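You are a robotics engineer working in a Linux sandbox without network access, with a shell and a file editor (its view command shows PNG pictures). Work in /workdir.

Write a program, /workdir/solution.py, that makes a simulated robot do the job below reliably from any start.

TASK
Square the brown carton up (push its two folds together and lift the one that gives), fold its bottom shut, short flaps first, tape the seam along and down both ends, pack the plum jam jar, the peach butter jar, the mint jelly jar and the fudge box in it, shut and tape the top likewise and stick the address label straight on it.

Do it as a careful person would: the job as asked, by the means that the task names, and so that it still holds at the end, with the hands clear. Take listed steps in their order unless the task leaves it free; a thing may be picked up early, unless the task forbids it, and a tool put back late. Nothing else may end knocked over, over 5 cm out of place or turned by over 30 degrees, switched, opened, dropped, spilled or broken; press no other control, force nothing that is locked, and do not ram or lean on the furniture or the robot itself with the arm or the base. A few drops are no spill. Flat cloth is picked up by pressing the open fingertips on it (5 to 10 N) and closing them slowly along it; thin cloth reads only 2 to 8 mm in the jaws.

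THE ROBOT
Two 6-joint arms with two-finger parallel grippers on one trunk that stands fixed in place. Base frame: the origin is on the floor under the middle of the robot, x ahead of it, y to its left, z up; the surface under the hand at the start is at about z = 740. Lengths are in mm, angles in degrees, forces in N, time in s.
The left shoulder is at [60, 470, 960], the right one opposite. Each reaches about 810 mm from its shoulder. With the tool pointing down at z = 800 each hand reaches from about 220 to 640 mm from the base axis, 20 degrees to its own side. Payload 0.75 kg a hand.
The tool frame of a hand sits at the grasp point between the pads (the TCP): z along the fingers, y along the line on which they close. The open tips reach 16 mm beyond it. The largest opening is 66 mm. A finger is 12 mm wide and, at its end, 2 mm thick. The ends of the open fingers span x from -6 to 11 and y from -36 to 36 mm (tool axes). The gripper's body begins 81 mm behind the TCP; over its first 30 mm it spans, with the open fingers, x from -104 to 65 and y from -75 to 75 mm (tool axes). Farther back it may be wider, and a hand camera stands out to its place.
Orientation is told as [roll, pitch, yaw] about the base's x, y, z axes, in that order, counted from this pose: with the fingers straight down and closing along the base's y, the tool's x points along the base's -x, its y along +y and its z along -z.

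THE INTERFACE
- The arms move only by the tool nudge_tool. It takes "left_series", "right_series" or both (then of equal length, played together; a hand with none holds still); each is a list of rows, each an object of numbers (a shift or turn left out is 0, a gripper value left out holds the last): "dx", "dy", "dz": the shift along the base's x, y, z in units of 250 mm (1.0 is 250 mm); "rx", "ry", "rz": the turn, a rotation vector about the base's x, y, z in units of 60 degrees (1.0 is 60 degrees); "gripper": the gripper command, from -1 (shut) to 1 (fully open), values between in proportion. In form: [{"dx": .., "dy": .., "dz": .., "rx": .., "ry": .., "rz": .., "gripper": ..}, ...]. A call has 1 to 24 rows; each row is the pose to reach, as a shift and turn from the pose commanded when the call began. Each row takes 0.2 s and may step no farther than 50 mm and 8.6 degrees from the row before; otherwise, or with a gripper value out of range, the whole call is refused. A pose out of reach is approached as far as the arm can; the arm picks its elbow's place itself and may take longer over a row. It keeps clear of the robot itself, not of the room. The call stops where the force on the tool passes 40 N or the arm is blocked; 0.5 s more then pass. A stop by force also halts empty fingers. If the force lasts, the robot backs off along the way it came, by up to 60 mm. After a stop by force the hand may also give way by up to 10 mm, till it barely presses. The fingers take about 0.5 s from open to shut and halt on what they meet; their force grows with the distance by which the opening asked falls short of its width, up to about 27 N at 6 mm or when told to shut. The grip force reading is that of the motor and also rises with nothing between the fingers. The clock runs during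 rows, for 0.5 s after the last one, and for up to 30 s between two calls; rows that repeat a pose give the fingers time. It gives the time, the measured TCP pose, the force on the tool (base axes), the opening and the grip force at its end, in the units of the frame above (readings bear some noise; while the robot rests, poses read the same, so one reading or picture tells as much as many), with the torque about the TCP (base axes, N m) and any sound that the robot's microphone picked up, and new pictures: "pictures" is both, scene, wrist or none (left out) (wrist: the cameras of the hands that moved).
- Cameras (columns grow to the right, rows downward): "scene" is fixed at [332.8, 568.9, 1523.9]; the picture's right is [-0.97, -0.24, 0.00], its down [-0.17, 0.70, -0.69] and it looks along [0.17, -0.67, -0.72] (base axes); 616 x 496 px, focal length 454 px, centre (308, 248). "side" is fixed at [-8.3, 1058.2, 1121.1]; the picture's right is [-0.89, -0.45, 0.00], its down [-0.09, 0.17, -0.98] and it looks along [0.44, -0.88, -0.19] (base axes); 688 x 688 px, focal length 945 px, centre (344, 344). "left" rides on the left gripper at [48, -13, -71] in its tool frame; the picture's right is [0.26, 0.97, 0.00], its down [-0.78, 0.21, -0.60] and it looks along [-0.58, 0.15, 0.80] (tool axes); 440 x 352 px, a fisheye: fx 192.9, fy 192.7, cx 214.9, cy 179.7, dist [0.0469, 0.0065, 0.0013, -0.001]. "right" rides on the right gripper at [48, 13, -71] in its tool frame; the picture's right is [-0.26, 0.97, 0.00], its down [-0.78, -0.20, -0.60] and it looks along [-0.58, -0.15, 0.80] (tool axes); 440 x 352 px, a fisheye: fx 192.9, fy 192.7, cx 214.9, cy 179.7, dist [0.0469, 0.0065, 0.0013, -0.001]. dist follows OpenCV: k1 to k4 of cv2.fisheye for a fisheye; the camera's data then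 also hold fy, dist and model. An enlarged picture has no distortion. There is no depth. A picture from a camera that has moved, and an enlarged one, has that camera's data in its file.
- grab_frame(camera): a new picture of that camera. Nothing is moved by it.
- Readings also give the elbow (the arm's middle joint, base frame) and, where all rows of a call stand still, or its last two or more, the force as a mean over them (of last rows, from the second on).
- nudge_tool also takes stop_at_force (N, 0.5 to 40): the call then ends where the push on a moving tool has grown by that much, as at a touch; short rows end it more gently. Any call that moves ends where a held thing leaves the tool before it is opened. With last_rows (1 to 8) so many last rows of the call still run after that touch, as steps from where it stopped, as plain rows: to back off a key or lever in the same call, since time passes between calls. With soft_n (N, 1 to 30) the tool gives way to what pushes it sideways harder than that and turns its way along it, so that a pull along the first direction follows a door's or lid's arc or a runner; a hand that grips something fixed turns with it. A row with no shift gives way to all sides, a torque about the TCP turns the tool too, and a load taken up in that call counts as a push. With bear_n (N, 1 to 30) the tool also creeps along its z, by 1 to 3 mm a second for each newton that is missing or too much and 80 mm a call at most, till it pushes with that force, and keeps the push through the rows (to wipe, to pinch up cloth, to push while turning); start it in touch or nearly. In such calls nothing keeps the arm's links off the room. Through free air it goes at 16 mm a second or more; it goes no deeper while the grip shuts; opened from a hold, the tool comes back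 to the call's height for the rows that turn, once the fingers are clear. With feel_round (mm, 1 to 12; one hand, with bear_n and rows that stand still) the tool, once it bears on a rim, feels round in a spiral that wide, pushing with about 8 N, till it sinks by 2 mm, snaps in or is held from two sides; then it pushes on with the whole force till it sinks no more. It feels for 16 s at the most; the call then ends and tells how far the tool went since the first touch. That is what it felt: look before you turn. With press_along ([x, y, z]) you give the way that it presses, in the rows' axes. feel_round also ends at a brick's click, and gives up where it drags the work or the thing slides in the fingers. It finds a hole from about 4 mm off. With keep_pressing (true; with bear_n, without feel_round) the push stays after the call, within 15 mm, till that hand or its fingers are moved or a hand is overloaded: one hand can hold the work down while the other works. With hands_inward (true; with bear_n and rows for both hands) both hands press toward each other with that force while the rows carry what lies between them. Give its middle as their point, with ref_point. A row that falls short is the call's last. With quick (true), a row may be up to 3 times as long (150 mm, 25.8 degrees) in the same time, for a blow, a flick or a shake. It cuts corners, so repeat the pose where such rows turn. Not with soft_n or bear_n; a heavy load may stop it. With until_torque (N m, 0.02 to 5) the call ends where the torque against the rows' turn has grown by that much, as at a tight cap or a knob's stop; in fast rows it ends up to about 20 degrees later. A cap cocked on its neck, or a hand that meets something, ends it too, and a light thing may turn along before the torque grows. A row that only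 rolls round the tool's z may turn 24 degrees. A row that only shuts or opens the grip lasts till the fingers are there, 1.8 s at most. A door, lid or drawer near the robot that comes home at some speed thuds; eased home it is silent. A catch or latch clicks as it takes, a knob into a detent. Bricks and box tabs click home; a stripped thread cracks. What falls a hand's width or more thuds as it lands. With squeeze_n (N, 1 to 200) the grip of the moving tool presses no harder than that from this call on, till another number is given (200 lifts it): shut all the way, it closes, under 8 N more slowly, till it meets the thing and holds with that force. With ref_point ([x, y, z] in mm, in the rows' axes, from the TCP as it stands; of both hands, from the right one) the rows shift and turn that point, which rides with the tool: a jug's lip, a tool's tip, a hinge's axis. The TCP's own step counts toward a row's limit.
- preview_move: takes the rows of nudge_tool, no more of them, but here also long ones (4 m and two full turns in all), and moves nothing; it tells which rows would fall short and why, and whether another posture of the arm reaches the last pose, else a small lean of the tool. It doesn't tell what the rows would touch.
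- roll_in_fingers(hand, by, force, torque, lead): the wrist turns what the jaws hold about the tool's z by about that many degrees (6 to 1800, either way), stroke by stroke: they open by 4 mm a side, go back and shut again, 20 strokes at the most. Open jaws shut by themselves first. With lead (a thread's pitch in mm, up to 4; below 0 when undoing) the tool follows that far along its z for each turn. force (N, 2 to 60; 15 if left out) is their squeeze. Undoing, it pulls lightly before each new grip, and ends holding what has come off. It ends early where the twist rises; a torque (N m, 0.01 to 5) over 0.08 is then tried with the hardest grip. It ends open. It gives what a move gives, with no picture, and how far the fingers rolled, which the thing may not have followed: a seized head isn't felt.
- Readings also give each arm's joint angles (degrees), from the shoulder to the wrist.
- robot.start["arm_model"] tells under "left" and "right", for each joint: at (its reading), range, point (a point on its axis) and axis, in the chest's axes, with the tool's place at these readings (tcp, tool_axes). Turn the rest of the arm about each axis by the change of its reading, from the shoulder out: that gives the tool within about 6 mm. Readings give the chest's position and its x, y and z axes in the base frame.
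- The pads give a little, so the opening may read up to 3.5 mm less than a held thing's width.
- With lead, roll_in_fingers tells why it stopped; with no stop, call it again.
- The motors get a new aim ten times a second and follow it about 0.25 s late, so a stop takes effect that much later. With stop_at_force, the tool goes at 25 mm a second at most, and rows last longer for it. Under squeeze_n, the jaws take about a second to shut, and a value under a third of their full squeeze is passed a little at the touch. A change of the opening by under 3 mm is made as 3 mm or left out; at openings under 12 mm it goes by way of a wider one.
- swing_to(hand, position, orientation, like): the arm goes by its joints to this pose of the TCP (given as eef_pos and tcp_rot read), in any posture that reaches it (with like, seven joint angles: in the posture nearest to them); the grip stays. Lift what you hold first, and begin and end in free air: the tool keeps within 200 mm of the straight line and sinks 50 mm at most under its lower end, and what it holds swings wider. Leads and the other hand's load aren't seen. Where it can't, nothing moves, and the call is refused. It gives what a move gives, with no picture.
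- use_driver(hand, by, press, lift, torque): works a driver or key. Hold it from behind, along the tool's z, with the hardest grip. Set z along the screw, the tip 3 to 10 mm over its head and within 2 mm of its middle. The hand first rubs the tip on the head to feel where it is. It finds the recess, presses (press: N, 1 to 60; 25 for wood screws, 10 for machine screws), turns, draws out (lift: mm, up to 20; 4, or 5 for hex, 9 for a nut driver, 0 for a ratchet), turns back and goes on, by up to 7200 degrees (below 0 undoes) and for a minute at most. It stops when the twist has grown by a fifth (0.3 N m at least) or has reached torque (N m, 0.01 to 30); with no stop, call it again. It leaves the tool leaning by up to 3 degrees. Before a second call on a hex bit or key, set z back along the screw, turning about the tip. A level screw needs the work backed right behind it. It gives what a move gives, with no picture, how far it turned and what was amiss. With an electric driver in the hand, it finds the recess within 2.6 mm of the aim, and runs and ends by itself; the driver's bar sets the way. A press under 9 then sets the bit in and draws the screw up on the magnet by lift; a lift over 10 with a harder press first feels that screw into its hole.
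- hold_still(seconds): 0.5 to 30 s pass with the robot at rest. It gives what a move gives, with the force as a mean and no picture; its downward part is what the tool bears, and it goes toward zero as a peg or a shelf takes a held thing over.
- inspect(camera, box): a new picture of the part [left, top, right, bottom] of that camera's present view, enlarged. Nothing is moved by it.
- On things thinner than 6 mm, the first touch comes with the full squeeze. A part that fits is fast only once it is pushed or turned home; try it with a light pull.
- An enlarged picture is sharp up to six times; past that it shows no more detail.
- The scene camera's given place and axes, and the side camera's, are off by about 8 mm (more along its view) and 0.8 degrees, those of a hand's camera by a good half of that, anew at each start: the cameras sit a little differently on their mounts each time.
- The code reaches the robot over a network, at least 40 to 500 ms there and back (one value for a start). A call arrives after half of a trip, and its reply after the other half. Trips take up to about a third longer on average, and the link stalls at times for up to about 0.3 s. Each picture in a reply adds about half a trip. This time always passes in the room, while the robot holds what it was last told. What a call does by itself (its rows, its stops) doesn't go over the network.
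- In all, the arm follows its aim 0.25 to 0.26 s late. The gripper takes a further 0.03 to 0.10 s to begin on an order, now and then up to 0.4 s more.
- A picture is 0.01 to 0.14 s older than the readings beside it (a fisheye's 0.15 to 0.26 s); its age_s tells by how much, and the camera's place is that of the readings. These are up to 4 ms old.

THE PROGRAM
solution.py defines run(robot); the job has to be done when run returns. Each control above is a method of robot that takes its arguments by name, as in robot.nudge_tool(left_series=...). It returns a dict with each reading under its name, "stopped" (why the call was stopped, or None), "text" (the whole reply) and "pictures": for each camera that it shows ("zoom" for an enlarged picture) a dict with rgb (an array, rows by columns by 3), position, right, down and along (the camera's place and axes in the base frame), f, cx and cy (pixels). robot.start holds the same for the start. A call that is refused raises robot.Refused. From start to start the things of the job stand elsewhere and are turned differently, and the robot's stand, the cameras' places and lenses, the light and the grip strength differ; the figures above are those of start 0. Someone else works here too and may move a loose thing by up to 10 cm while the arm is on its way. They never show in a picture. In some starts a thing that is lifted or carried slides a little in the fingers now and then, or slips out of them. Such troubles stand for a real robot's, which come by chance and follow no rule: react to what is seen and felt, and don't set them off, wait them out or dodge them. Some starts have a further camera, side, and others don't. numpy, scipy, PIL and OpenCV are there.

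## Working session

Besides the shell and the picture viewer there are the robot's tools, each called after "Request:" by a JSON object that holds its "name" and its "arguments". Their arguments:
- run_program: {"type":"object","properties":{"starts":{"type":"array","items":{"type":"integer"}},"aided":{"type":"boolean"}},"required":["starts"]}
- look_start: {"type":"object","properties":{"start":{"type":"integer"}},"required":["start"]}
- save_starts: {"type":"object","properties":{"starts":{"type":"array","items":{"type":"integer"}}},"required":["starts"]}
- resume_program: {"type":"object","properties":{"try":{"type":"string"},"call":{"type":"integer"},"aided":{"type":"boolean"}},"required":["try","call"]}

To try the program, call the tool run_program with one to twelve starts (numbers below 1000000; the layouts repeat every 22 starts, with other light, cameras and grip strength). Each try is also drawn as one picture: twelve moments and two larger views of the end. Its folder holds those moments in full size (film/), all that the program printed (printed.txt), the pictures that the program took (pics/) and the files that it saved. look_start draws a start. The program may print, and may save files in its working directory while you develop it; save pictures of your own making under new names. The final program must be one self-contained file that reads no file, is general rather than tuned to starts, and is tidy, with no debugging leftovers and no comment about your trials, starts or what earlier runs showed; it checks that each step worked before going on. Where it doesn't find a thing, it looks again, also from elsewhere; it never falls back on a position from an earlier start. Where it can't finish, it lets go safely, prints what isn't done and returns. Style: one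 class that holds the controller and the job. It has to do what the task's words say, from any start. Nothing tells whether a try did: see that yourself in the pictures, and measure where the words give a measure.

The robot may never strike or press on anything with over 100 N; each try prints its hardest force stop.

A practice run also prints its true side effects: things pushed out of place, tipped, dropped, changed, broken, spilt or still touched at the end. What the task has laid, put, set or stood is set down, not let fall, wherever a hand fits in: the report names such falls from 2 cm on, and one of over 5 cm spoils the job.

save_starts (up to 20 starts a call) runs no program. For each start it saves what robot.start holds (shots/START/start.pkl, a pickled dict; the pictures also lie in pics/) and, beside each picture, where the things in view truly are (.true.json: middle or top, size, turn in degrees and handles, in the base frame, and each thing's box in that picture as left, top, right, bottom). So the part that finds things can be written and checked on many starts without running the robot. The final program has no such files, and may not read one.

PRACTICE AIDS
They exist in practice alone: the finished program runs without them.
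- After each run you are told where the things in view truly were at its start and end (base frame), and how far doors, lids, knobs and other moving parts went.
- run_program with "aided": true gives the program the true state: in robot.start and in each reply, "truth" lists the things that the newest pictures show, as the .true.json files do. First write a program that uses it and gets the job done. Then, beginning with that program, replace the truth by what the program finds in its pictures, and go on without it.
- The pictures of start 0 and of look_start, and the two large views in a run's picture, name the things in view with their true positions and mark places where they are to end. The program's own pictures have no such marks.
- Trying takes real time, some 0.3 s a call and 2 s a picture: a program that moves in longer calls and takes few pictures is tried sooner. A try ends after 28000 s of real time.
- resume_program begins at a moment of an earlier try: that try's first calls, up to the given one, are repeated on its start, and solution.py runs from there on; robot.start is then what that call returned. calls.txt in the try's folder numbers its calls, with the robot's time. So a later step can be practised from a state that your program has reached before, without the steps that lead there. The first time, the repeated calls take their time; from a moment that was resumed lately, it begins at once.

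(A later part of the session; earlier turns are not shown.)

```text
truly, parts that move: brown carton left bottom flap turns from 90 (shut) to 0 (open) degrees: 0 at the start, -0.3 to 167.5 on the way, 101.2 at the end; brown carton left wall turns from 90 (shut) to 0 (open) degrees: 2 at the start, 2 to 135 on the way, 87.3 at the end; brown carton front bottom flap turns from 90 (shut) to 0 (open) degrees: 0 at the start, 0 to 91 on the way, 90.6 at the end; brown carton left top flap turns from 90 (shut) to 0 (open) degrees: 0 at the start, 0 to 0 on the way, 0 at the end; brown carton front top flap turns from 90 (shut) to 0 (open) degrees: 0 at the start, 0 to 2.7 on the way, 1.1 at the end; brown carton back bottom flap turns from 90 (shut) to 0 (open) degrees: 0 at the start, -0.1 to 90.5 on the way, 85.5 at the end; brown carton back wall turns from 90 (shut) to 0 (open) degrees: 178 at the start, 45 to 178 on the way, 92.7 at the end; brown carton right bottom flap turns from 90 (shut) to 0 (open) degrees: -0 at the start, -1.4 to 172 on the way, 96.1 at the end
FAILED in bottom Unfinished('the tape gun was not found again')

start 136: the program ran to its end; ended at 997 s after 610 calls; force stops 0; side effects: none; picture: runs/086_start136/film.png
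truly, at the start (base frame, mm): brown carton middle [409.0, -12.0, 742.0], turned -74.0 degrees; plum jam jar middle [569.0, 288.0, 773.0], turned 84.0 degrees; brown carton inside top [369.0, -24.0, 816.0], turned -74.0 degrees; peach butter jar middle [689.0, 328.0, 773.0], turned 153.0 degrees; mint jelly jar middle [727.0, -484.0, 773.0], turned -175.0 degrees; fudge box middle [336.0, -528.0, 760.0], turned -174.0 degrees; address label middle [395.0, 330.0, 815.0], turned -128.0 degrees; brown carton back bottom flap middle [368.0, -175.0, 751.0], turned to 0.0 degrees (shut 90.0, open 0.0); brown carton back wall middle [450.0, -151.0, 751.0], turned to 178.0 degrees (shut 90.0, open 0.0); brown carton back top flap middle [531.0, -127.0, 751.0], turned to 0.0 degrees (shut 90.0, open 0.0); brown carton front bottom flap middle [328.0, -36.0, 742.0], turned to 0.0 degrees (shut 90.0, open 0.0); brown carton left bottom flap middle [324.0, -8.0, 748.0], turned to 0.0 degrees (shut 90.0, open 0.0); red tape gun middle [439.0, -363.0, 769.0], turned 6.0 degrees; brown carton left wall middle [402.0, 15.0, 748.0], turned to 2.0 degrees (shut 90.0, open 0.0); brown carton front top flap middle [491.0, 12.0, 742.0], turned to 0.0 degrees (shut 90.0, open 0.0); brown carton left top flap middle [480.0, 37.0, 748.0], turned to 0.0 degrees (shut 90.0, open 0.0)
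truly, at the end (base frame, mm): brown carton middle [384.0, -71.0, 790.0], turned 158.0 degrees; plum jam jar middle [343.0, -18.0, 780.0], turned -131.0 degrees; brown carton inside top [411.0, -2.0, 748.0], turned 158.0 degrees; peach butter jar middle [455.0, -63.0, 780.0], turned 83.0 degrees; mint jelly jar middle [367.0, 56.0, 780.0], turned -60.0 degrees; fudge box middle [424.0, 15.0, 763.0], turned 69.0 degrees; address label middle [421.0, 25.0, 840.0], turned -113.0 degrees; brown carton right top flap middle [351.0, 22.0, 834.0], turned to 90.0 degrees (shut 90.0, open 0.0); brown carton front top flap middle [398.0, -37.0, 838.0], turned to 90.2 degrees (shut 90.0, open 0.0); brown carton back top flap middle [425.0, 33.0, 838.0], turned to 90.3 degrees (shut 90.0, open 0.0); brown carton right wall middle [317.0, 36.0, 790.0], turned to 89.7 degrees (shut 90.0, open 0.0); brown carton left top flap middle [471.0, -26.0, 834.0], turned to 90.0 degrees (shut 90.0, open 0.0); brown carton back wall middle [438.0, 67.0, 790.0], turned to 90.3 degrees (shut 90.0, open 0.0); label feeder middle [415.0, 314.0, 777.0], turned -128.0 degrees; brown carton left wall middle [506.0, -40.0, 790.0], turned to 89.7 degrees (shut 90.0, open 0.0); brown carton front bottom flap middle [398.0, -37.0, 742.0], turned to 90.0 degrees (shut 90.0, open 0.0)
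truly, parts that move: brown carton back bottom flap turns from 90 (shut) to 0 (open) degrees: 0 at the start, -0.7 to 90.9 on the way, 90 at the end; brown carton back wall turns from 90 (shut) to 0 (open) degrees: 178 at the start, 45 to 178 on the way, 90.3 at the end; brown carton back top flap turns from 90 (shut) to 0 (open) degrees: 0 at the start, -1.5 to 90.8 on the way, 90.3 at the end; brown carton front bottom flap turns from 90 (shut) to 0 (open) degrees: 0 at the start, 0 to 91.2 on the way, 90 at the end; brown carton left bottom flap turns from 90 (shut) to 0 (open) degrees: 0 at the start, -0.1 to 167.3 on the way, 89.7 at the end; brown carton left wall turns from 90 (shut) to 0 (open) degrees: 2 at the start, 2 to 135 on the way, 89.7 at the end; brown carton front top flap turns from 90 (shut) to 0 (open) degrees: 0 at the start, -0.2 to 90.4 on the way, 90.2 at the end; brown carton left top flap turns from 90 (shut) to 0 (open) degrees: 0 at the start, 0 to 97.6 on the way, 90 at the end
through label 997

start 50: the program ran to its end; ended at 978 s after 640 calls; force stops 0; side effects: none; picture: runs/086_start50/film.png
truly, at the start (base frame, mm): brown carton middle [415.0, 132.0, 742.0], turned -90.0 degrees; plum jam jar middle [279.0, 447.0, 773.0], turned -25.0 degrees; brown carton inside top [373.0, 132.0, 816.0], turned -90.0 degrees; peach butter jar middle [630.0, 157.0, 773.0], turned 79.0 degrees; mint jelly jar middle [593.0, -56.0, 773.0], turned 69.0 degrees; fudge box middle [501.0, -423.0, 760.0], turned -166.0 degrees; address label middle [365.0, 430.0, 815.0], turned -90.0 degrees; brown carton left bottom flap middle [334.0, 160.0, 748.0], turned to 0.0 degrees (shut 90.0, open 0.0); brown carton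 left wall middle [415.0, 160.0, 748.0], turned to 2.0 degrees (shut 90.0, open 0.0); label feeder middle [391.0, 430.0, 777.0], turned -90.0 degrees; brown carton front bottom flap middle [330.0, 132.0, 742.0], turned to 0.0 degrees (shut 90.0, open 0.0); brown carton left top flap middle [496.0, 160.0, 748.0], turned to 0.0 degrees (shut 90.0, open 0.0); brown carton front top flap middle [500.0, 132.0, 742.0], turned to 0.0 degrees (shut 90.0, open 0.0); brown carton back bottom flap middle [330.0, -12.0, 751.0], turned to 0.0 degrees (shut 90.0, open 0.0); brown carton back wall middle [415.0, -12.0, 751.0], turned to 178.0 degrees (shut 90.0, open 0.0); brown carton right bottom flap middle [334.0, -40.0, 744.0], turned to -0.0 degrees (shut 90.0, open 0.0)
truly, at the end (base frame, mm): brown carton middle [381.0, -76.0, 790.0], turned 152.0 degrees; plum jam jar middle [348.0, -16.0, 780.0], turned 173.0 degrees; brown carton inside top [416.0, -11.0, 748.0], turned 152.0 degrees; peach butter jar middle [451.0, -74.0, 780.0], turned -24.0 degrees; mint jelly jar middle [378.0, 53.0, 780.0], turned 163.0 degrees; fudge box middle [431.0, 7.0, 765.0], turned -118.0 degrees; address label middle [426.0, 17.0, 840.0], turned -118.0 degrees; brown carton right top flap middle [358.0, 21.0, 834.0], turned to 89.8 degrees (shut 90.0, open 0.0); brown carton front top flap middle [399.0, -44.0, 838.0], turned to 90.2 degrees (shut 90.0, open 0.0); brown carton back top flap middle [432.0, 23.0, 838.0], turned to 89.8 degrees (shut 90.0, open 0.0); brown carton right wall middle [326.0, 38.0, 790.0], turned to 89.1 degrees (shut 90.0, open 0.0); brown carton left top flap middle [472.0, -41.0, 834.0], turned to 89.8 degrees (shut 90.0, open 0.0); brown carton back wall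 middle [449.0, 56.0, 790.0], turned to 90.9 degrees (shut 90.0, open 0.0); red tape gun middle [447.0, -224.0, 769.0], turned -1.0 degrees; brown carton left wall middle [505.0, -58.0, 790.0], turned to 89.1 degrees (shut 90.0, open 0.0); brown carton right bottom flap middle [358.0, 21.0, 745.0], turned to 89.7 degrees (shut 90.0, open 0.0)
truly, parts that move: brown carton left bottom flap turns from 90 (shut) to 0 (open) degrees: 0 at the start, -0.4 to 167 on the way, 89.7 at the end; brown carton left wall turns from 90 (shut) to 0 (open) degrees: 2 at the start, 2 to 135 on the way, 89.1 at the end; brown carton front bottom flap turns from 90 (shut) to 0 (open) degrees: 0 at the start, 0 to 91.1 on the way, 90 at the end; brown carton left top flap turns from 90 (shut) to 0 (open) degrees: 0 at the start, 0 to 94.3 on the way, 89.8 at the end; brown carton front top flap turns from 90 (shut) to 0 (open) degrees: 0 at the start, -0.8 to 90.3 on the way, 90.2 at the end; brown carton back bottom flap turns from 90 (shut) to 0 (open) degrees: 0 at the start, -0.2 to 90.7 on the way, 90 at the end; brown carton back wall turns from 90 (shut) to 0 (open) degrees: 178 at the start, 45 to 178 on the way, 90.9 at the end; brown carton right bottom flap turns from 90 (shut) to 0 (open) degrees: -0 at the start, -0 to 172 on the way, 89.7 at the end
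through label 977

start 139: the program ran to its end; ended at 1639 s after 1132 calls; force stops 0; side effects: none; picture: runs/086_start139/film.png
truly, at the start (base frame, mm): brown carton middle [453.0, 36.0, 742.0], turned -100.0 degrees; plum jam jar middle [508.0, 362.0, 773.0], turned -164.0 degrees; brown carton inside top [412.0, 43.0, 816.0], turned -100.0 degrees; peach butter jar middle [283.0, 252.0, 773.0], turned 31.0 degrees; mint jelly jar middle [405.0, -509.0, 773.0], turned -80.0 degrees; fudge box middle [529.0, -451.0, 760.0], turned 39.0 degrees; address label middle [365.0, 330.0, 815.0], turned -90.0 degrees; brown carton back wall middle [428.0, -107.0, 751.0], turned to 178.0 degrees (shut 90.0, open 0.0); brown carton right bottom flap middle [343.0, -120.0, 744.0], turned to -0.0 degrees (shut 90.0, open 0.0); brown carton back bottom flap middle [344.0, -92.0, 751.0], turned to 0.0 degrees (shut 90.0, open 0.0); red tape gun middle [439.0, -313.0, 769.0], turned 6.0 degrees; brown carton back top flap middle [512.0, -121.0, 751.0], turned to 0.0 degrees (shut 90.0, open 0.0); brown carton front bottom flap middle [370.0, 51.0, 742.0], turned to 0.0 degrees (shut 90.0, open 0.0); brown carton left bottom flap middle [378.0, 78.0, 748.0], turned to 0.0 degrees (shut 90.0, open 0.0); label feeder middle [391.0, 330.0, 777.0], turned -90.0 degrees; brown carton left wall middle [458.0, 63.0, 748.0], turned to 2.0 degrees (shut 90.0, open 0.0)
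truly, at the end (base frame, mm): brown carton middle [378.0, -74.0, 790.0], turned 157.0 degrees; plum jam jar middle [339.0, -18.0, 780.0], turned 159.0 degrees; brown carton inside top [407.0, -6.0, 748.0], turned 157.0 degrees; peach butter jar middle [453.0, -65.0, 780.0], turned -34.0 degrees; mint jelly jar middle [366.0, 54.0, 780.0], turned 121.0 degrees; fudge box middle [421.0, 13.0, 765.0], turned 67.0 degrees; address label middle [417.0, 23.0, 840.0], turned -114.0 degrees; brown carton front top flap middle [392.0, -40.0, 838.0], turned to 90.1 degrees (shut 90.0, open 0.0); brown carton right top flap middle [347.0, 20.0, 834.0], turned to 89.8 degrees (shut 90.0, open 0.0); brown carton back top flap middle [420.0, 30.0, 838.0], turned to 90.1 degrees (shut 90.0, open 0.0); brown carton left top flap middle [466.0, -31.0, 834.0], turned to 89.8 degrees (shut 90.0, open 0.0); brown carton right wall middle [313.0, 35.0, 790.0], turned to 89.4 degrees (shut 90.0, open 0.0); brown carton back wall middle [435.0, 64.0, 790.0], turned to 90.6 degrees (shut 90.0, open 0.0); brown carton left wall middle [500.0, -45.0, 790.0], turned to 89.4 degrees (shut 90.0, open 0.0); brown carton right bottom flap middle [347.0, 20.0, 745.0], turned to 89.7 degrees (shut 90.0, open 0.0); label feeder middle [391.0, 330.0, 777.0], turned -90.0 degrees
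truly, parts that move: brown carton back wall turns from 90 (shut) to 0 (open) degrees: 178 at the start, 45 to 178 on the way, 90.6 at the end; brown carton right bottom flap turns from 90 (shut) to 0 (open) degrees: -0 at the start, -0 to 172 on the way, 89.7 at the end; brown carton back bottom flap turns from 90 (shut) to 0 (open) degrees: 0 at the start, -0.1 to 90.7 on the way, 90 at the end; brown carton back top flap turns from 90 (shut) to 0 (open) degrees: 0 at the start, -1.5 to 90.4 on the way, 90.1 at the end; brown carton front bottom flap turns from 90 (shut) to 0 (open) degrees: 0 at the start, 0 to 91.1 on the way, 90 at the end; brown carton left bottom flap turns from 90 (shut) to 0 (open) degrees: 0 at the start, -1 to 167.3 on the way, 89.7 at the end; brown carton left wall turns from 90 (shut) to 0 (open) degrees: 2 at the start, 2 to 135 on the way, 89.4 at the end; brown carton left top flap turns from 90 (shut) to 0 (open) degrees: 0 at the start, 0 to 94.7 on the way, 89.8 at the end
through label 1639

start 141: the program ran to its end; ended at 1075 s after 605 calls; force stops 0; side effects: none; picture: runs/086_start141/film.png
truly, at the start (base frame, mm): brown carton middle [402.0, 13.0, 742.0], turned -82.0 degrees; plum jam jar middle [486.0, 439.0, 773.0], turned 29.0 degrees; brown carton inside top [360.0, 8.0, 816.0], turned -82.0 degrees; peach butter jar middle [504.0, 176.0, 773.0], turned 174.0 degrees; mint jelly jar middle [561.0, -446.0, 773.0], turned -170.0 degrees; fudge box middle [661.0, -170.0, 760.0], turned 172.0 degrees; address label middle [500.0, 290.0, 815.0], turned -65.0 degrees; brown carton back bottom flap middle [337.0, -142.0, 751.0], turned to 0.0 degrees (shut 90.0, open 0.0); brown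 carton back wall middle [421.0, -131.0, 751.0], turned to 178.0 degrees (shut 90.0, open 0.0); brown carton front bottom flap middle [318.0, 2.0, 742.0], turned to 0.0 degrees (shut 90.0, open 0.0); brown carton left bottom flap middle [318.0, 30.0, 748.0], turned to 0.0 degrees (shut 90.0, open 0.0); brown carton back top flap middle [505.0, -119.0, 751.0], turned to 0.0 degrees (shut 90.0, open 0.0); brown carton left wall middle [398.0, 40.0, 748.0], turned to 2.0 degrees (shut 90.0, open 0.0); brown carton right top flap middle [505.0, -147.0, 744.0], turned to -0.0 degrees (shut 90.0, open 0.0); red tape gun middle [439.0, -313.0, 769.0], turned 6.0 degrees; brown carton front top flap middle [486.0, 24.0, 742.0], turned to 0.0 degrees (shut 90.0, open 0.0)
truly, at the end (base frame, mm): brown carton middle [378.0, -73.0, 790.0], turned 154.0 degrees; plum jam jar middle [341.0, -14.0, 780.0], turned -81.0 degrees; brown carton inside top [411.0, -6.0, 748.0], turned 154.0 degrees; peach butter jar middle [450.0, -67.0, 780.0], turned 60.0 degrees; mint jelly jar middle [370.0, 53.0, 780.0], turned -90.0 degrees; fudge box middle [426.0, 16.0, 765.0], turned -117.0 degrees; address label middle [424.0, 25.0, 840.0], turned -114.0 degrees; brown carton right top flap middle [351.0, 23.0, 834.0], turned to 90.0 degrees (shut 90.0, open 0.0); brown carton front top flap middle [395.0, -40.0, 838.0], turned to 90.2 degrees (shut 90.0, open 0.0); brown carton back top flap middle [425.0, 29.0, 838.0], turned to 90.3 degrees (shut 90.0, open 0.0); brown carton right wall middle [318.0, 39.0, 790.0], turned to 88.9 degrees (shut 90.0, open 0.0); brown carton left top flap middle [468.0, -34.0, 834.0], turned to 90.0 degrees (shut 90.0, open 0.0); brown carton back wall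 middle [441.0, 62.0, 790.0], turned to 91.1 degrees (shut 90.0, open 0.0); brown carton left wall middle [501.0, -50.0, 790.0], turned to 88.9 degrees (shut 90.0, open 0.0); brown carton front bottom flap middle [395.0, -40.0, 742.0], turned to 90.0 degrees (shut 90.0, open 0.0); brown carton back bottom flap middle [425.0, 29.0, 742.0], turned to 90.0 degrees (shut 90.0, open 0.0)
truly, parts that move: brown carton back bottom flap turns from 90 (shut) to 0 (open) degrees: 0 at the start, -0.1 to 90.5 on the way, 90 at the end; brown carton back wall turns from 90 (shut) to 0 (open) degrees: 178 at the start, 45 to 178 on the way, 91.1 at the end; brown carton front bottom flap turns from 90 (shut) to 0 (open) degrees: 0 at the start, 0 to 90.9 on the way, 90 at the end; brown carton left bottom flap turns from 90 (shut) to 0 (open) degrees: 0 at the start, -1.5 to 166.5 on the way, 89.7 at the end; brown carton back top flap turns from 90 (shut) to 0 (open) degrees: 0 at the start, -2.4 to 90.6 on the way, 90.3 at the end; brown carton left wall turns from 90 (shut) to 0 (open) degrees: 2 at the start, 2 to 135 on the way, 88.9 at the end; brown carton right top flap turns from 90 (shut) to 0 (open) degrees: -0 at the start, -0 to 96.9 on the way, 90 at the end; brown carton front top flap turns from 90 (shut) to 0 (open) degrees: 0 at the start, -0.2 to 90.3 on the way, 90.2 at the end
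through label 1075

start 148: the program ran to its end; ended at 975 s after 623 calls; force stops 0; side effects: none; picture: runs/086_start148/film.png
truly, at the start (base frame, mm): brown carton middle [395.0, 25.0, 742.0], turned -91.0 degrees; plum jam jar middle [688.0, 231.0, 773.0], turned -163.0 degrees; brown carton inside top [353.0, 26.0, 816.0], turned -91.0 degrees; peach butter jar middle [439.0, 236.0, 773.0], turned -159.0 degrees; mint jelly jar middle [648.0, -356.0, 773.0], turned 7.0 degrees; fudge box middle [615.0, -144.0, 760.0], turned -161.0 degrees; address label middle [492.0, 388.0, 815.0], turned -77.0 degrees; brown carton left wall middle [395.0, 53.0, 748.0], turned to 2.0 degrees (shut 90.0, open 0.0); brown carton left bottom flap middle [314.0, 54.0, 748.0], turned to 0.0 degrees (shut 90.0, open 0.0); brown carton left top flap middle [476.0, 51.0, 748.0], turned to 0.0 degrees (shut 90.0, open 0.0); brown carton front bottom flap middle [310.0, 27.0, 742.0], turned to 0.0 degrees (shut 90.0, open 0.0); label feeder middle [518.0, 394.0, 777.0], turned -77.0 degrees; brown carton front top flap middle [480.0, 24.0, 742.0], turned to 0.0 degrees (shut 90.0, open 0.0); brown carton back wall middle [392.0, -120.0, 751.0], turned to 178.0 degrees (shut 90.0, open 0.0); brown carton back bottom flap middle [307.0, -118.0, 751.0], turned to 0.0 degrees (shut 90.0, open 0.0); brown carton back top flap middle [477.0, -121.0, 751.0], turned to 0.0 degrees (shut 90.0, open 0.0)
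truly, at the end (base frame, mm): brown carton middle [380.0, -78.0, 790.0], turned 155.0 degrees; plum jam jar middle [338.0, -21.0, 780.0], turned 52.0 degrees; brown carton inside top [411.0, -10.0, 748.0], turned 155.0 degrees; peach butter jar middle [450.0, -71.0, 780.0], turned 129.0 degrees; mint jelly jar middle [369.0, 50.0, 780.0], turned 28.0 degrees; fudge box middle [423.0, 11.0, 765.0], turned -115.0 degrees; address label middle [422.0, 19.0, 840.0], turned -114.0 degrees; brown carton right top flap middle [351.0, 18.0, 834.0], turned to 89.8 degrees (shut 90.0, open 0.0); brown carton front top flap middle [395.0, -44.0, 838.0], turned to 90.2 degrees (shut 90.0, open 0.0); brown carton back top flap middle [424.0, 25.0, 838.0], turned to 90.0 degrees (shut 90.0, open 0.0); brown carton left top flap middle [468.0, -38.0, 834.0], turned to 89.8 degrees (shut 90.0, open 0.0); brown carton right wall middle [317.0, 33.0, 790.0], turned to 88.8 degrees (shut 90.0, open 0.0); brown carton back wall middle [440.0, 58.0, 790.0], turned to 91.2 degrees (shut 90.0, open 0.0); brown carton left wall middle [502.0, -52.0, 790.0], turned to 88.8 degrees (shut 90.0, open 0.0); brown carton front bottom flap middle [395.0, -44.0, 742.0], turned to 90.0 degrees (shut 90.0, open 0.0); brown carton back bottom flap middle [424.0, 25.0, 742.0], turned to 90.0 degrees (shut 90.0, open 0.0)
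truly, parts that move: brown carton left wall turns from 90 (shut) to 0 (open) degrees: 2 at the start, 2 to 135 on the way, 88.8 at the end; brown carton left bottom flap turns from 90 (shut) to 0 (open) degrees: 0 at the start, 0 to 168.5 on the way, 89.7 at the end; brown carton left top flap turns from 90 (shut) to 0 (open) degrees: 0 at the start, 0 to 96.3 on the way, 89.8 at the end; brown carton front bottom flap turns from 90 (shut) to 0 (open) degrees: 0 at the start, 0 to 91.1 on the way, 90 at the end; brown carton front top flap turns from 90 (shut) to 0 (open) degrees: 0 at the start, -0.9 to 90.4 on the way, 90.2 at the end; brown carton back wall turns from 90 (shut) to 0 (open) degrees: 178 at the start, 45 to 178 on the way, 91.2 at the end; brown carton back bottom flap turns from 90 (shut) to 0 (open) degrees: 0 at the start, -0.2 to 90.5 on the way, 90 at the end; brown carton back top flap turns from 90 (shut) to 0 (open) degrees: 0 at the start, -1.8 to 90.6 on the way, 90 at the end
through label 974

start 149: the program ran to its end; ended at 1413 s after 881 calls; force stops 0; side effects: none; picture: runs/086_start149/film.png
truly, at the start (base frame, mm): brown carton middle [416.0, -11.0, 742.0], turned -99.0 degrees; plum jam jar middle [640.0, 378.0, 773.0], turned 106.0 degrees; brown carton inside top [374.0, -4.0, 816.0], turned -99.0 degrees; peach butter jar middle [503.0, 162.0, 773.0], turned 83.0 degrees; mint jelly jar middle [651.0, -199.0, 773.0], turned 123.0 degrees; fudge box middle [685.0, -422.0, 760.0], turned 43.0 degrees; address label middle [403.0, 290.0, 815.0], turned -95.0 degrees; brown carton back wall middle [392.0, -154.0, 751.0], turned to 178.0 degrees (shut 90.0, open 0.0); brown carton back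 top flap middle [476.0, -168.0, 751.0], turned to 0.0 degrees (shut 90.0, open 0.0); brown carton back bottom flap middle [308.0, -140.0, 751.0], turned to 0.0 degrees (shut 90.0, open 0.0); brown carton left wall middle [420.0, 16.0, 748.0], turned to 2.0 degrees (shut 90.0, open 0.0); brown carton front top flap middle [499.0, -25.0, 742.0], turned to 0.0 degrees (shut 90.0, open 0.0); brown carton front bottom flap middle [332.0, 3.0, 742.0], turned to 0.0 degrees (shut 90.0, open 0.0); brown carton left bottom flap middle [340.0, 29.0, 748.0], turned to 0.0 degrees (shut 90.0, open 0.0); brown carton left top flap middle [500.0, 3.0, 748.0], turned to 0.0 degrees (shut 90.0, open 0.0); label feeder middle [429.0, 288.0, 777.0], turned -95.0 degrees
truly, at the end (base frame, mm): brown carton middle [381.0, -78.0, 790.0], turned 155.0 degrees; plum jam jar middle [342.0, -21.0, 780.0], turned -58.0 degrees; brown carton inside top [413.0, -11.0, 748.0], turned 155.0 degrees; peach butter jar middle [448.0, -68.0, 780.0], turned -172.0 degrees; mint jelly jar middle [372.0, 50.0, 780.0], turned -157.0 degrees; fudge box middle [425.0, 7.0, 763.0], turned 65.0 degrees; address label middle [422.0, 18.0, 840.0], turned -116.0 degrees; brown carton right top flap middle [354.0, 18.0, 834.0], turned to 89.8 degrees (shut 90.0, open 0.0); brown carton front top flap middle [397.0, -45.0, 838.0], turned to 90.1 degrees (shut 90.0, open 0.0); brown carton back top flap middle [428.0, 24.0, 838.0], turned to 89.9 degrees (shut 90.0, open 0.0); brown carton right wall middle [321.0, 33.0, 790.0], turned to 89.3 degrees (shut 90.0, open 0.0); brown carton left top flap middle [471.0, -39.0, 834.0], turned to 89.8 degrees (shut 90.0, open 0.0); brown carton back wall middle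 [444.0, 57.0, 790.0], turned to 90.7 degrees (shut 90.0, open 0.0); label feeder middle [429.0, 288.0, 777.0], turned -95.0 degrees; brown carton left wall middle [505.0, -54.0, 790.0], turned to 89.3 degrees (shut 90.0, open 0.0); brown carton front bottom flap middle [397.0, -45.0, 742.0], turned to 90.0 degrees (shut 90.0, open 0.0)
truly, parts that move: brown carton back wall turns from 90 (shut) to 0 (open) degrees: 178 at the start, 45 to 178 on the way, 90.7 at the end; brown carton back top flap turns from 90 (shut) to 0 (open) degrees: 0 at the start, -0.2 to 90.4 on the way, 89.9 at the end; brown carton back bottom flap turns from 90 (shut) to 0 (open) degrees: 0 at the start, 0 to 90.7 on the way, 90 at the end; brown carton left wall turns from 90 (shut) to 0 (open) degrees: 2 at the start, 2 to 135 on the way, 89.3 at the end; brown carton front top flap turns from 90 (shut) to 0 (open) degrees: 0 at the start, -0.3 to 90.3 on the way, 90.1 at the end; brown carton front bottom flap turns from 90 (shut) to 0 (open) degrees: 0 at the start, 0 to 91 on the way, 90 at the end; brown carton left bottom flap turns from 90 (shut) to 0 (open) degrees: 0 at the start, -2.5 to 167.6 on the way, 89.7 at the end; brown carton left top flap turns from 90 (shut) to 0 (open) degrees: 0 at the start, 0 to 91.3 on the way, 89.8 at the end
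through label 1413

start 151: the program ran to its end; ended at 1041 s after 737 calls; force stops 0; side effects: none; picture: runs/086_start151/film.png
truly, at the start (base frame, mm): brown carton middle [401.0, 107.0, 742.0], turned -75.0 degrees; plum jam jar middle [608.0, 142.0, 773.0], turned 15.0 degrees; brown carton inside top [361.0, 96.0, 816.0], turned -75.0 degrees; peach butter jar middle [497.0, 286.0, 773.0], turned -42.0 degrees; mint jelly jar middle [686.0, -239.0, 773.0], turned 56.0 degrees; fudge box middle [423.0, -390.0, 760.0], turned 13.0 degrees; address label middle [453.0, 482.0, 815.0], turned -127.0 degrees; brown carton left wall middle [394.0, 134.0, 748.0], turned to 2.0 degrees (shut 90.0, open 0.0); brown carton left bottom flap middle [316.0, 113.0, 748.0], turned to 0.0 degrees (shut 90.0, open 0.0); brown carton left top flap middle [473.0, 155.0, 748.0], turned to 0.0 degrees (shut 90.0, open 0.0); brown carton front bottom flap middle [319.0, 85.0, 742.0], turned to 0.0 degrees (shut 90.0, open 0.0); brown carton front top flap middle [484.0, 129.0, 742.0], turned to 0.0 degrees (shut 90.0, open 0.0); brown carton back bottom flap middle [357.0, -55.0, 751.0], turned to 0.0 degrees (shut 90.0, open 0.0); red tape gun middle [439.0, -213.0, 769.0], turned 6.0 degrees; brown carton back wall middle [439.0, -33.0, 751.0], turned to 178.0 degrees (shut 90.0, open 0.0); brown carton back top flap middle [521.0, -11.0, 751.0], turned to 0.0 degrees (shut 90.0, open 0.0)
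truly, at the end (base frame, mm): brown carton middle [376.0, -79.0, 790.0], turned 153.0 degrees; plum jam jar middle [342.0, -21.0, 780.0], turned -116.0 degrees; brown carton inside top [410.0, -12.0, 748.0], turned 153.0 degrees; peach butter jar middle [449.0, -73.0, 780.0], turned -129.0 degrees; mint jelly jar middle [372.0, 52.0, 780.0], turned 164.0 degrees; fudge box middle [422.0, 6.0, 765.0], turned 65.0 degrees; address label middle [453.0, 482.0, 815.0], turned -127.0 degrees; brown carton front top flap middle [393.0, -46.0, 838.0], turned to 90.2 degrees (shut 90.0, open 0.0); brown carton left top flap middle [465.0, -41.0, 834.0], turned to 89.9 degrees (shut 90.0, open 0.0); brown carton right top flap middle [350.0, 19.0, 834.0], turned to 89.9 degrees (shut 90.0, open 0.0); brown carton back top flap middle [422.0, 23.0, 838.0], turned to 89.6 degrees (shut 90.0, open 0.0); red tape gun middle [452.0, -209.0, 769.0], turned 0.0 degrees; brown carton left wall middle [499.0, -57.0, 790.0], turned to 88.2 degrees (shut 90.0, open 0.0); brown carton right wall middle [317.0, 34.0, 790.0], turned to 88.2 degrees (shut 90.0, open 0.0); brown carton front bottom flap middle [393.0, -46.0, 742.0], turned to 90.0 degrees (shut 90.0, open 0.0)
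truly, parts that move: brown carton left wall turns from 90 (shut) to 0 (open) degrees: 2 at the start, 2 to 135 on the way, 88.2 at the end; brown carton left bottom flap turns from 90 (shut) to 0 (open) degrees: 0 at the start, -0.1 to 163.4 on the way, 89.7 at the end; brown carton left top flap turns from 90 (shut) to 0 (open) degrees: 0 at the start, -0.4 to 97.9 on the way, 89.9 at the end; brown carton front bottom flap turns from 90 (shut) to 0 (open) degrees: 0 at the start, 0 to 90.7 on the way, 90 at the end; brown carton front top flap turns from 90 (shut) to 0 (open) degrees: 0 at the start, -0.7 to 90.3 on the way, 90.2 at the end; brown carton back bottom flap turns from 90 (shut) to 0 (open) degrees: 0 at the start, -0.5 to 90.3 on the way, 90 at the end; brown carton back wall turns from 90 (shut) to 0 (open) degrees: 178 at the start, 45 to 178 on the way, 91.8 at the end; brown carton back top flap turns from 90 (shut) to 0 (open) degrees: 0 at the start, -2.8 to 90.6 on the way, 89.6 at the end
FAILED in label Unfinished('the left arm found no free way')

start 152: the program ran to its end; ended at 989 s after 635 calls; force stops 0; side effects: none; picture: runs/086_start152/film.png
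truly, at the start (base frame, mm): brown carton middle [451.0, 50.0, 742.0], turned -91.0 degrees; plum jam jar middle [598.0, 195.0, 773.0], turned -175.0 degrees; brown carton inside top [409.0, 50.0, 816.0], turned -91.0 degrees; peach butter jar middle [598.0, 282.0, 773.0], turned 41.0 degrees; mint jelly jar middle [662.0, -90.0, 773.0], turned 76.0 degrees; fudge box middle [493.0, -469.0, 760.0], turned 102.0 degrees; address label middle [423.0, 294.0, 815.0], turned -85.0 degrees; brown carton back bottom flap middle [365.0, -94.0, 751.0], turned to 0.0 degrees (shut 90.0, open 0.0); brown carton right bottom flap middle [368.0, -122.0, 744.0], turned to -0.0 degrees (shut 90.0, open 0.0); brown carton back wall middle [450.0, -95.0, 751.0], turned to 178.0 degrees (shut 90.0, open 0.0); brown carton front bottom flap middle [366.0, 50.0, 742.0], turned to 0.0 degrees (shut 90.0, open 0.0); red tape gun middle [439.0, -263.0, 769.0], turned 6.0 degrees; brown carton left bottom flap middle [370.0, 78.0, 748.0], turned to 0.0 degrees (shut 90.0, open 0.0); brown carton back top flap middle [535.0, -96.0, 751.0], turned to 0.0 degrees (shut 90.0, open 0.0); brown carton left wall middle [451.0, 77.0, 748.0], turned to 2.0 degrees (shut 90.0, open 0.0); brown carton front top flap middle [536.0, 49.0, 742.0], turned to 0.0 degrees (shut 90.0, open 0.0)
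truly, at the end (base frame, mm): brown carton middle [376.0, -77.0, 790.0], turned 154.0 degrees; plum jam jar middle [338.0, -20.0, 780.0], turned 71.0 degrees; brown carton inside top [409.0, -10.0, 748.0], turned 154.0 degrees; peach butter jar middle [450.0, -73.0, 780.0], turned 62.0 degrees; mint jelly jar middle [373.0, 54.0, 780.0], turned 171.0 degrees; fudge box middle [424.0, 12.0, 765.0], turned 63.0 degrees; address label middle [424.0, 17.0, 840.0], turned -116.0 degrees; brown carton right top flap middle [350.0, 19.0, 834.0], turned to 89.9 degrees (shut 90.0, open 0.0); brown carton front top flap middle [392.0, -43.0, 838.0], turned to 90.2 degrees (shut 90.0, open 0.0); brown carton back top flap middle [424.0, 25.0, 838.0], turned to 90.2 degrees (shut 90.0, open 0.0); brown carton right wall middle [316.0, 35.0, 790.0], turned to 89.4 degrees (shut 90.0, open 0.0); brown carton left top flap middle [466.0, -38.0, 834.0], turned to 89.9 degrees (shut 90.0, open 0.0); brown carton back wall middle [440.0, 58.0, 790.0], turned to 90.7 degrees (shut 90.0, open 0.0); brown carton right bottom flap middle [350.0, 19.0, 745.0], turned to 89.7 degrees (shut 90.0, open 0.0); brown carton left wall middle [500.0, -54.0, 790.0], turned to 89.3 degrees (shut 90.0, open 0.0); red tape gun middle [445.0, -248.0, 769.0], turned 4.0 degrees
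truly, parts that move: brown carton back bottom flap turns from 90 (shut) to 0 (open) degrees: 0 at the start, -0.4 to 90.1 on the way, 90 at the end; brown carton right bottom flap turns from 90 (shut) to 0 (open) degrees: -0 at the start, -1.1 to 163.4 on the way, 89.7 at the end; brown carton back wall turns from 90 (shut) to 0 (open) degrees: 178 at the start, 45 to 178 on the way, 90.7 at the end; brown carton front bottom flap turns from 90 (shut) to 0 (open) degrees: 0 at the start, 0 to 91 on the way, 90 at the end; brown carton left bottom flap turns from 90 (shut) to 0 (open) degrees: 0 at the start, -0.7 to 164.7 on the way, 89.7 at the end; brown carton back top flap turns from 90 (shut) to 0 (open) degrees: 0 at the start, -1.5 to 90.4 on the way, 90.2 at the end; brown carton left wall turns from 90 (shut) to 0 (open) degrees: 2 at the start, 2 to 135 on the way, 89.3 at the end; brown carton front top flap turns from 90 (shut) to 0 (open) degrees: 0 at the start, -0.9 to 90.3 on the way, 90.2 at the end
through label 989

start 153: the program ran to its end; ended at 1071 s after 645 calls; force stops 0; side effects: none; picture: runs/086_start153/film.png
truly, at the start (base frame, mm): brown carton middle [415.0, 132.0, 742.0], turned -90.0 degrees; plum jam jar middle [630.0, 59.0, 773.0], turned -81.0 degrees; brown carton inside top [373.0, 132.0, 816.0], turned -90.0 degrees; peach butter jar middle [623.0, 299.0, 773.0], turned -121.0 degrees; mint jelly jar middle [518.0, -406.0, 773.0], turned 36.0 degrees; fudge box middle [658.0, -238.0, 760.0], turned 30.0 degrees; address label middle [365.0, 430.0, 815.0], turned -90.0 degrees; brown carton left bottom flap middle [334.0, 160.0, 748.0], turned to 0.0 degrees (shut 90.0, open 0.0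); brown carton left wall middle [415.0, 160.0, 748.0], turned to 2.0 degrees (shut 90.0, open 0.0); brown carton front bottom flap middle [330.0, 132.0, 742.0], turned to 0.0 degrees (shut 90.0, open 0.0); brown carton left top flap middle [496.0, 160.0, 748.0], turned to 0.0 degrees (shut 90.0, open 0.0); brown carton back bottom flap middle [330.0, -12.0, 751.0], turned to 0.0 degrees (shut 90.0, open 0.0); label feeder middle [391.0, 430.0, 777.0], turned -90.0 degrees; red tape gun middle [439.0, -213.0, 769.0], turned 6.0 degrees; brown carton back wall middle [415.0, -12.0, 751.0], turned to 178.0 degrees (shut 90.0, open 0.0); brown carton front top flap middle [500.0, 132.0, 742.0], turned to 0.0 degrees (shut 90.0, open 0.0)
truly, at the end (base frame, mm): brown carton middle [379.0, -78.0, 790.0], turned 155.0 degrees; plum jam jar middle [337.0, -21.0, 780.0], turned 165.0 degrees; brown carton inside top [410.0, -11.0, 748.0], turned 155.0 degrees; peach butter jar middle [447.0, -73.0, 780.0], turned -161.0 degrees; mint jelly jar middle [366.0, 52.0, 780.0], turned 177.0 degrees; fudge box middle [420.0, 10.0, 763.0], turned 67.0 degrees; address label middle [422.0, 17.0, 840.0], turned -114.0 degrees; brown carton right top flap middle [348.0, 19.0, 834.0], turned to 89.8 degrees (shut 90.0, open 0.0); brown carton front top flap middle [394.0, -44.0, 838.0], turned to 90.2 degrees (shut 90.0, open 0.0); brown carton back top flap middle [420.0, 26.0, 838.0], turned to 90.1 degrees (shut 90.0, open 0.0); brown carton right wall middle [314.0, 33.0, 790.0], turned to 87.5 degrees (shut 90.0, open 0.0); brown carton left top flap middle [465.0, -37.0, 834.0], turned to 89.8 degrees (shut 90.0, open 0.0); brown carton back wall middle [435.0, 60.0, 790.0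], turned to 92.5 degrees (shut 90.0, open 0.0); red tape gun middle [443.0, -209.0, 769.0], turned -4.0 degrees; brown carton left wall middle [500.0, -51.0, 790.0], turned to 87.5 degrees (shut 90.0, open 0.0); brown carton front bottom flap middle [394.0, -44.0, 742.0], turned to 90.0 degrees (shut 90.0, open 0.0)
truly, parts that move: brown carton left bottom flap turns from 90 (shut) to 0 (open) degrees: 0 at the start, 0 to 164.2 on the way, 89.7 at the end; brown carton left wall turns from 90 (shut) to 0 (open) degrees: 2 at the start, 2 to 135 on the way, 87.5 at the end; brown carton front bottom flap turns from 90 (shut) to 0 (open) degrees: 0 at the start, 0 to 90.6 on the way, 90 at the end; brown carton left top flap turns from 90 (shut) to 0 (open) degrees: 0 at the start, 0 to 92.4 on the way, 89.8 at the end; brown carton back bottom flap turns from 90 (shut) to 0 (open) degrees: 0 at the start, 0 to 90.3 on the way, 90 at the end; brown carton back wall turns from 90 (shut) to 0 (open) degrees: 178 at the start, 45 to 178 on the way, 92.5 at the end; brown carton front top flap turns from 90 (shut) to 0 (open) degrees: 0 at the start, -2 to 90.3 on the way, 90.2 at the end; brown carton right top flap turns from 90 (shut) to 0 (open) degrees: -0 at the start, -0 to 95 on the way, 89.8 at the end
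through label 1070
```

```bash
cd /workdir && ./st 86
```

```text
50 L6 THROUGH 977 dr1 ga1 cr1 se2 | taped 5 5 8; plum:blocked; top:blocked; taped 5 5 8; stuck 0.67 [-2.1 29.5 0. ] -7.10542735
132 L0 bottom 329 dr2 ga2 cr1 | taped 5 4 4; bottom:the tape would not take; bottom:the long flap was not gripped; bottom:the long flap was not gripped; bottom:the long flap was not gripped; bottom:the long flap was not gripped; bottom:the long flap was not gripped; bottom:FAILED Unfinished('the long flap was not gripped') ['achieve:1917']
133 L1 THROUGH 939 se2 dr1 ga1 cr1 | taped 5 5 8; taped 5 5 8; stuck 0.69 [-1. 34.5 0. ] -7.105427357
134 L2 bottom 470 dr7 ga1 cr1 se8 | bottom:thud; bottom:stopped in row 7 (right hand): the held thing left the tool; the c; bottom:FAILED Unfinished('the tape gun was not found again') ['achieve:1911', 'seal:1820', 'take_gun:1704', 'grip_gun:1671', 'come_to:1317', 'still_there:2020']
136 L4 THROUGH 997 dr1 ga1 cr1 se2 | taped 4 4 6; fudge:blocked; top:blocked; taped 5 5 8; stuck 0.7 [-0.1 30.1 0. ] -1.500000000
139 L7 THROUGH 1639 dr1 ga1 cr1 se3 | taped 5 5 6; bottom:the tape gun could not be gripped; bottom:blocked; taped 4 4 8; mint:blocked; top:the tape gun could not be gripped; top:the tape gun could not be gripped; top:the tape gun could not be gripped; taped 5 5 8; stuck 0.71 [-0.6 31.4 0. ] -1.5
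141 L9 THROUGH 1075 dr1 ga1 cr1 se1 | taped 5 5 8; taped 5 5 8; stuck 0.71 [-0.1 35.3 0. ] 1.5
148 L16 THROUGH 974 se2 dr1 ga1 cr1 | lane:the fudge box was not gripped; taped 5 4 7; taped 5 4 7; stuck 0.72 [-0.6 32.7 0. ] -7.10542735
149 L17 THROUGH 1413 se2 dr1 ga1 cr1 | taped 5 5 5; taped 5 4 6; fudge:blocked; taped 5 4 5; taped 5 4 4; taped 5 4 7; stuck 0.69 [-3.5 30.5 0. ] 7.105427357
151 L19 label 853 dr1 ga1 cr1 se7 | taped 5 4 7; taped 5 5 8; label:the left arm found no free way; label:the left arm found no free way; label:the left arm found no free way; label:the left arm found no free way; label:the left arm found no free way; label:the left arm found no free way; label:the left arm found no free way; label:FAILED Unfinished('the left arm found no free way') ['achieve:1917']
152 L20 THROUGH 989 dr2 ga1 cr1 se1 | open:blocked; taped 5 5 8; peach:blocked; taped 6 5 8; stuck 0.72 [ 1.5 34. 0. ] 0.0
153 L21 THROUGH 1070 dr1 ga1 cr1 se1 | taped 5 5 8; peach:blocked; mint:stopped in row 4 (right hand): the held thing left the tool; the c; taped 5 5 8; stuck 0.74 [ 1.3 33.5 0. ] -7.10542735
```

```bash
cd /workdir; ./lg 86 132 bottom 120 | sed -n 1,95p
```

```text
== bottom 329
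! tape 0.08 [-19.5 15.7 0. ]
pinched | l e[0 -1 1] F[-3 2 2] o3 | r e[-2 -1 1] F[1 1 0] o66
turned | l e[0 1 0] F[0 4 2] o3 | r e[-2 -1 2] F[0 1 0] o66
! carton inverted [399.5 -0.6 -25.4 2.3] [5. -1. 105. 108.] 0.92
err [0.2 3.2] -0.1 true [3. 0. 1. 98. 103.]
folded right | l e[4 4 0] F[2 5 1] o3 | r e[3 3 10] F[-1 -5 13] o0
rolled | l e[1 1 0] F[2 -4 0] o3 | r e[3 3 10] F[0 0 10] o0
hold | l e[2 -5 19] F[1 0 14] o0 | r e[1 2 0] F[3 2 0] o50
! carton inverted [402.8 3.7 -24.1 0.9] [93. 91. 91. 27.] 0.87
err [-0.7 1.4] 0.2 true [1. 85. 91. 101. 103.]
! seen tape gun 0.64 [0. 0. 0.] 0.0
! seen tape gun 0.63 [-1.7 0. 0. ] 0.0
err [1.7 -0. ] 0
[155 80 68] p-1.1 e [0 0 -6] F-6
[150 55 84] p-0.5 e [0 1 -9] F-6
! grip [46.3 0.4 -2. ] [0.9 -3.4 0.7] 0.9
[145 -45 84] p-0.3 e [-1 0 -6] F-1
[116 -45 84] p-0.5 e [1 1 -2] F-6
[110 -45 84 20] p3.9 e [10 -2 0] F-7 r
[110 -45 84 24] p4.4 e [10 -3 0] F-7 r
[110 -45 84 28] p5.9 e [11 -3 0] F-6 r
[110 -32 84 28] p5.3 e [10 -3 -3] F-8 r
[110 -20 84 28] p5.7 e [9 -2 -4] F-8 rr
[110 -6 84 28] p5.8 e [9 -2 -3] F-8 rrr
[116 -6 84] p-0.7 e [1 -1 2] F-4 rrr
! grip [35. 0.2 -0.9] [-0.5 -4.9 0. ] 0.85
[116 26 86] p-0.6 e [0 1 -3] F-7 rrr
[92 24 88] p-0.2 e [1 1 -1] F-5 rrr
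[84 4 88] p-0.6 e [3 -1 9] F5 rrrr
[76 -9 88] p-0.5 e [5 -1 21] F12 rrrr
[55 -10 88] p-0.7 e [0 -3 22] F2 rrrrr
hold | l e[4 -3 20] F[0 0 13] o0 | r e[-1 -4 22] F[4 3 2] o22
[-20 -10 86] p-0.8 e [2 -2 22] F2 rr
[-75 -10 84] p-0.0 e [3 -3 21] F2 rrr
[-128 -5 78] p-1.0 e [3 -2 8] F-7 rrrr
[-132 -14 40] p-1.7 e [3 0 2] F-4 rrrr
! grip [36.7 -0. -2.1] [0.4 -2.7 0.8] 0.9
[-132 -14 40] p-2.0 e [2 1 2] F-2 rrrr
[-116 -14 40] p-2.2 e [2 1 -1] F-6 rrrr
[-110 -14 40 -20] p-8.3 e [-5 -1 0] F-7 rrrr
[-110 -32 40 -20] p-7.7 e [-5 1 4] F-1 rrrr
[-110 -52 40 -20] p-8.0 e [-4 1 5] F-1 rrrr
[-110 -52 47 -20] p-5.8 e [-6 1 -1] F-6 rrrrs
[-150 50 48] p-1.2 e [1 1 -2] F-9 rrrrs
[0 120 45] p-1.5 e [1 1 -1] F-7 rrrrs
! taped 5 4 4
! grip [29.8 0.2 -2.1] [-0.2 -4.9 15.7] 0.96
! carton inverted [403.4 4.1 -24.4 0.2] [94. 69. 85. 27.] 0.76
err [-1.2 1.6] -0.0 true [1. 91. 91. 102. 103.]
! tape 0.82 [0. 0. 0.]
folded left right | l e[2 -4 15] F[1 -1 10] o0 | r e[1 5 10] F[-2 0 9] o0
hold | l e[3 -5 19] F[1 0 11] o0 | r e[3 2 -2] F[3 4 0] o50
! carton inverted [403.6 3.6 -23.9 1.2] [78. 90. 14. 27.] 0.88
err [-0.8 1.4] 0.5 true [1. 91. 91. 102. 103.]
! seen tape gun 0.64 [1.7 1.7 0. ] 1.5
! seen tape gun 0.63 [-3.3 1.7 0. ] 0.0
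err [3.3 -1.3] -0
[155 80 68] p-1.2 e [0 0 -9] F-5 rrrrs
[150 55 84] p-0.7 e [0 0 -9] F-5 rrrrs
! grip [47.8 0.3 -2.1] [0.2 -1.9 0. ] 0.86
[145 -45 84] p-0.3 e [0 -1 -7] F-2 rrrrs
[116 -45 84] p-0.4 e [2 1 -1] F-6
[110 -45 84 20] p3.8 e [11 -3 0] F-7
[110 -45 84 24] p4.7 e [12 -4 1] F-6
[110 -45 84 28] p5.5 e [12 -4 0] F-6
[110 -32 84 28] p5.2 e [12 -3 -4] F-9 r
[110 -32 84 32] p5.8 e [10 -2 -2] F-7 rr
[110 -20 84 32] p5.2 e [9 -2 -4] F-8 rr
[110 -20 84 36] p6.9 e [11 -3 -3] F-6 rr
[110 -6 84 36] p4.3 e [9 -2 -4] F-8 rr
[116 -6 84] p-1.1 e [0 -1 2] F-4 rr
! grip [36.3 -0.1 -1.5] [-0.3 -4.1 -1. ] 0.9
[116 26 86] p-0.7 e [-1 0 -4] F-8 rr
[92 24 88] p-0.4 e [1 1 -2] F-5 rr
[84 4 88] p-0.4 e [1 0 4] F-2 rr
[76 -14 88] p0.2 e [2 0 4] F-2 rr
[55 -22 88] p2.5 e [8 -2 1] F-5 rr
[55 55 86] p-0.8 e [1 2 -2] F-7 rr
[150 55 84] p-0.7 e [-1 -1 1] F-5 rrs
! grip [34.5 -0.4 -0.9] [-0.1 -4.2 -0.9] 0.87
[145 -45 84] p-0.4 e [1 0 4] F-2 rrs
[116 -45 84] p-0.5 e [0 2 -6] F-6
[110 -45 84 20] p3.1 e [6 -2 -5] F-5
[110 -45 84 24] p3.2 e [6 -2 -4] F-6
[110 -45 84 28] p3.4 e [6 -3 -3] F-8
[110 -45 84 32] p4.7 e [6 -3 -4] F-6 r
[110 -45 84 36] p5.9 e [7 -3 -3] F-6 r
[110 -32 84 36] p5.8 e [7 -2 -7] F-8 r
[110 -20 84 36] p5.7 e [7 -2 -7] F-8 rr
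[110 -6 84 36] p5.7 e [7 -1 -8] F-8 rrr
[116 -6 84] p-0.8 e [-2 0 -1] F-5 rrr
! grip [24.3 -0. -0.8] [-0.4 -3.6 0.8] 0.81
[116 26 86] p-0.7 e [0 1 -7] F-8 rrr
[92 24 88] p-0.4 e [1 0 3] F-4 rrr
```

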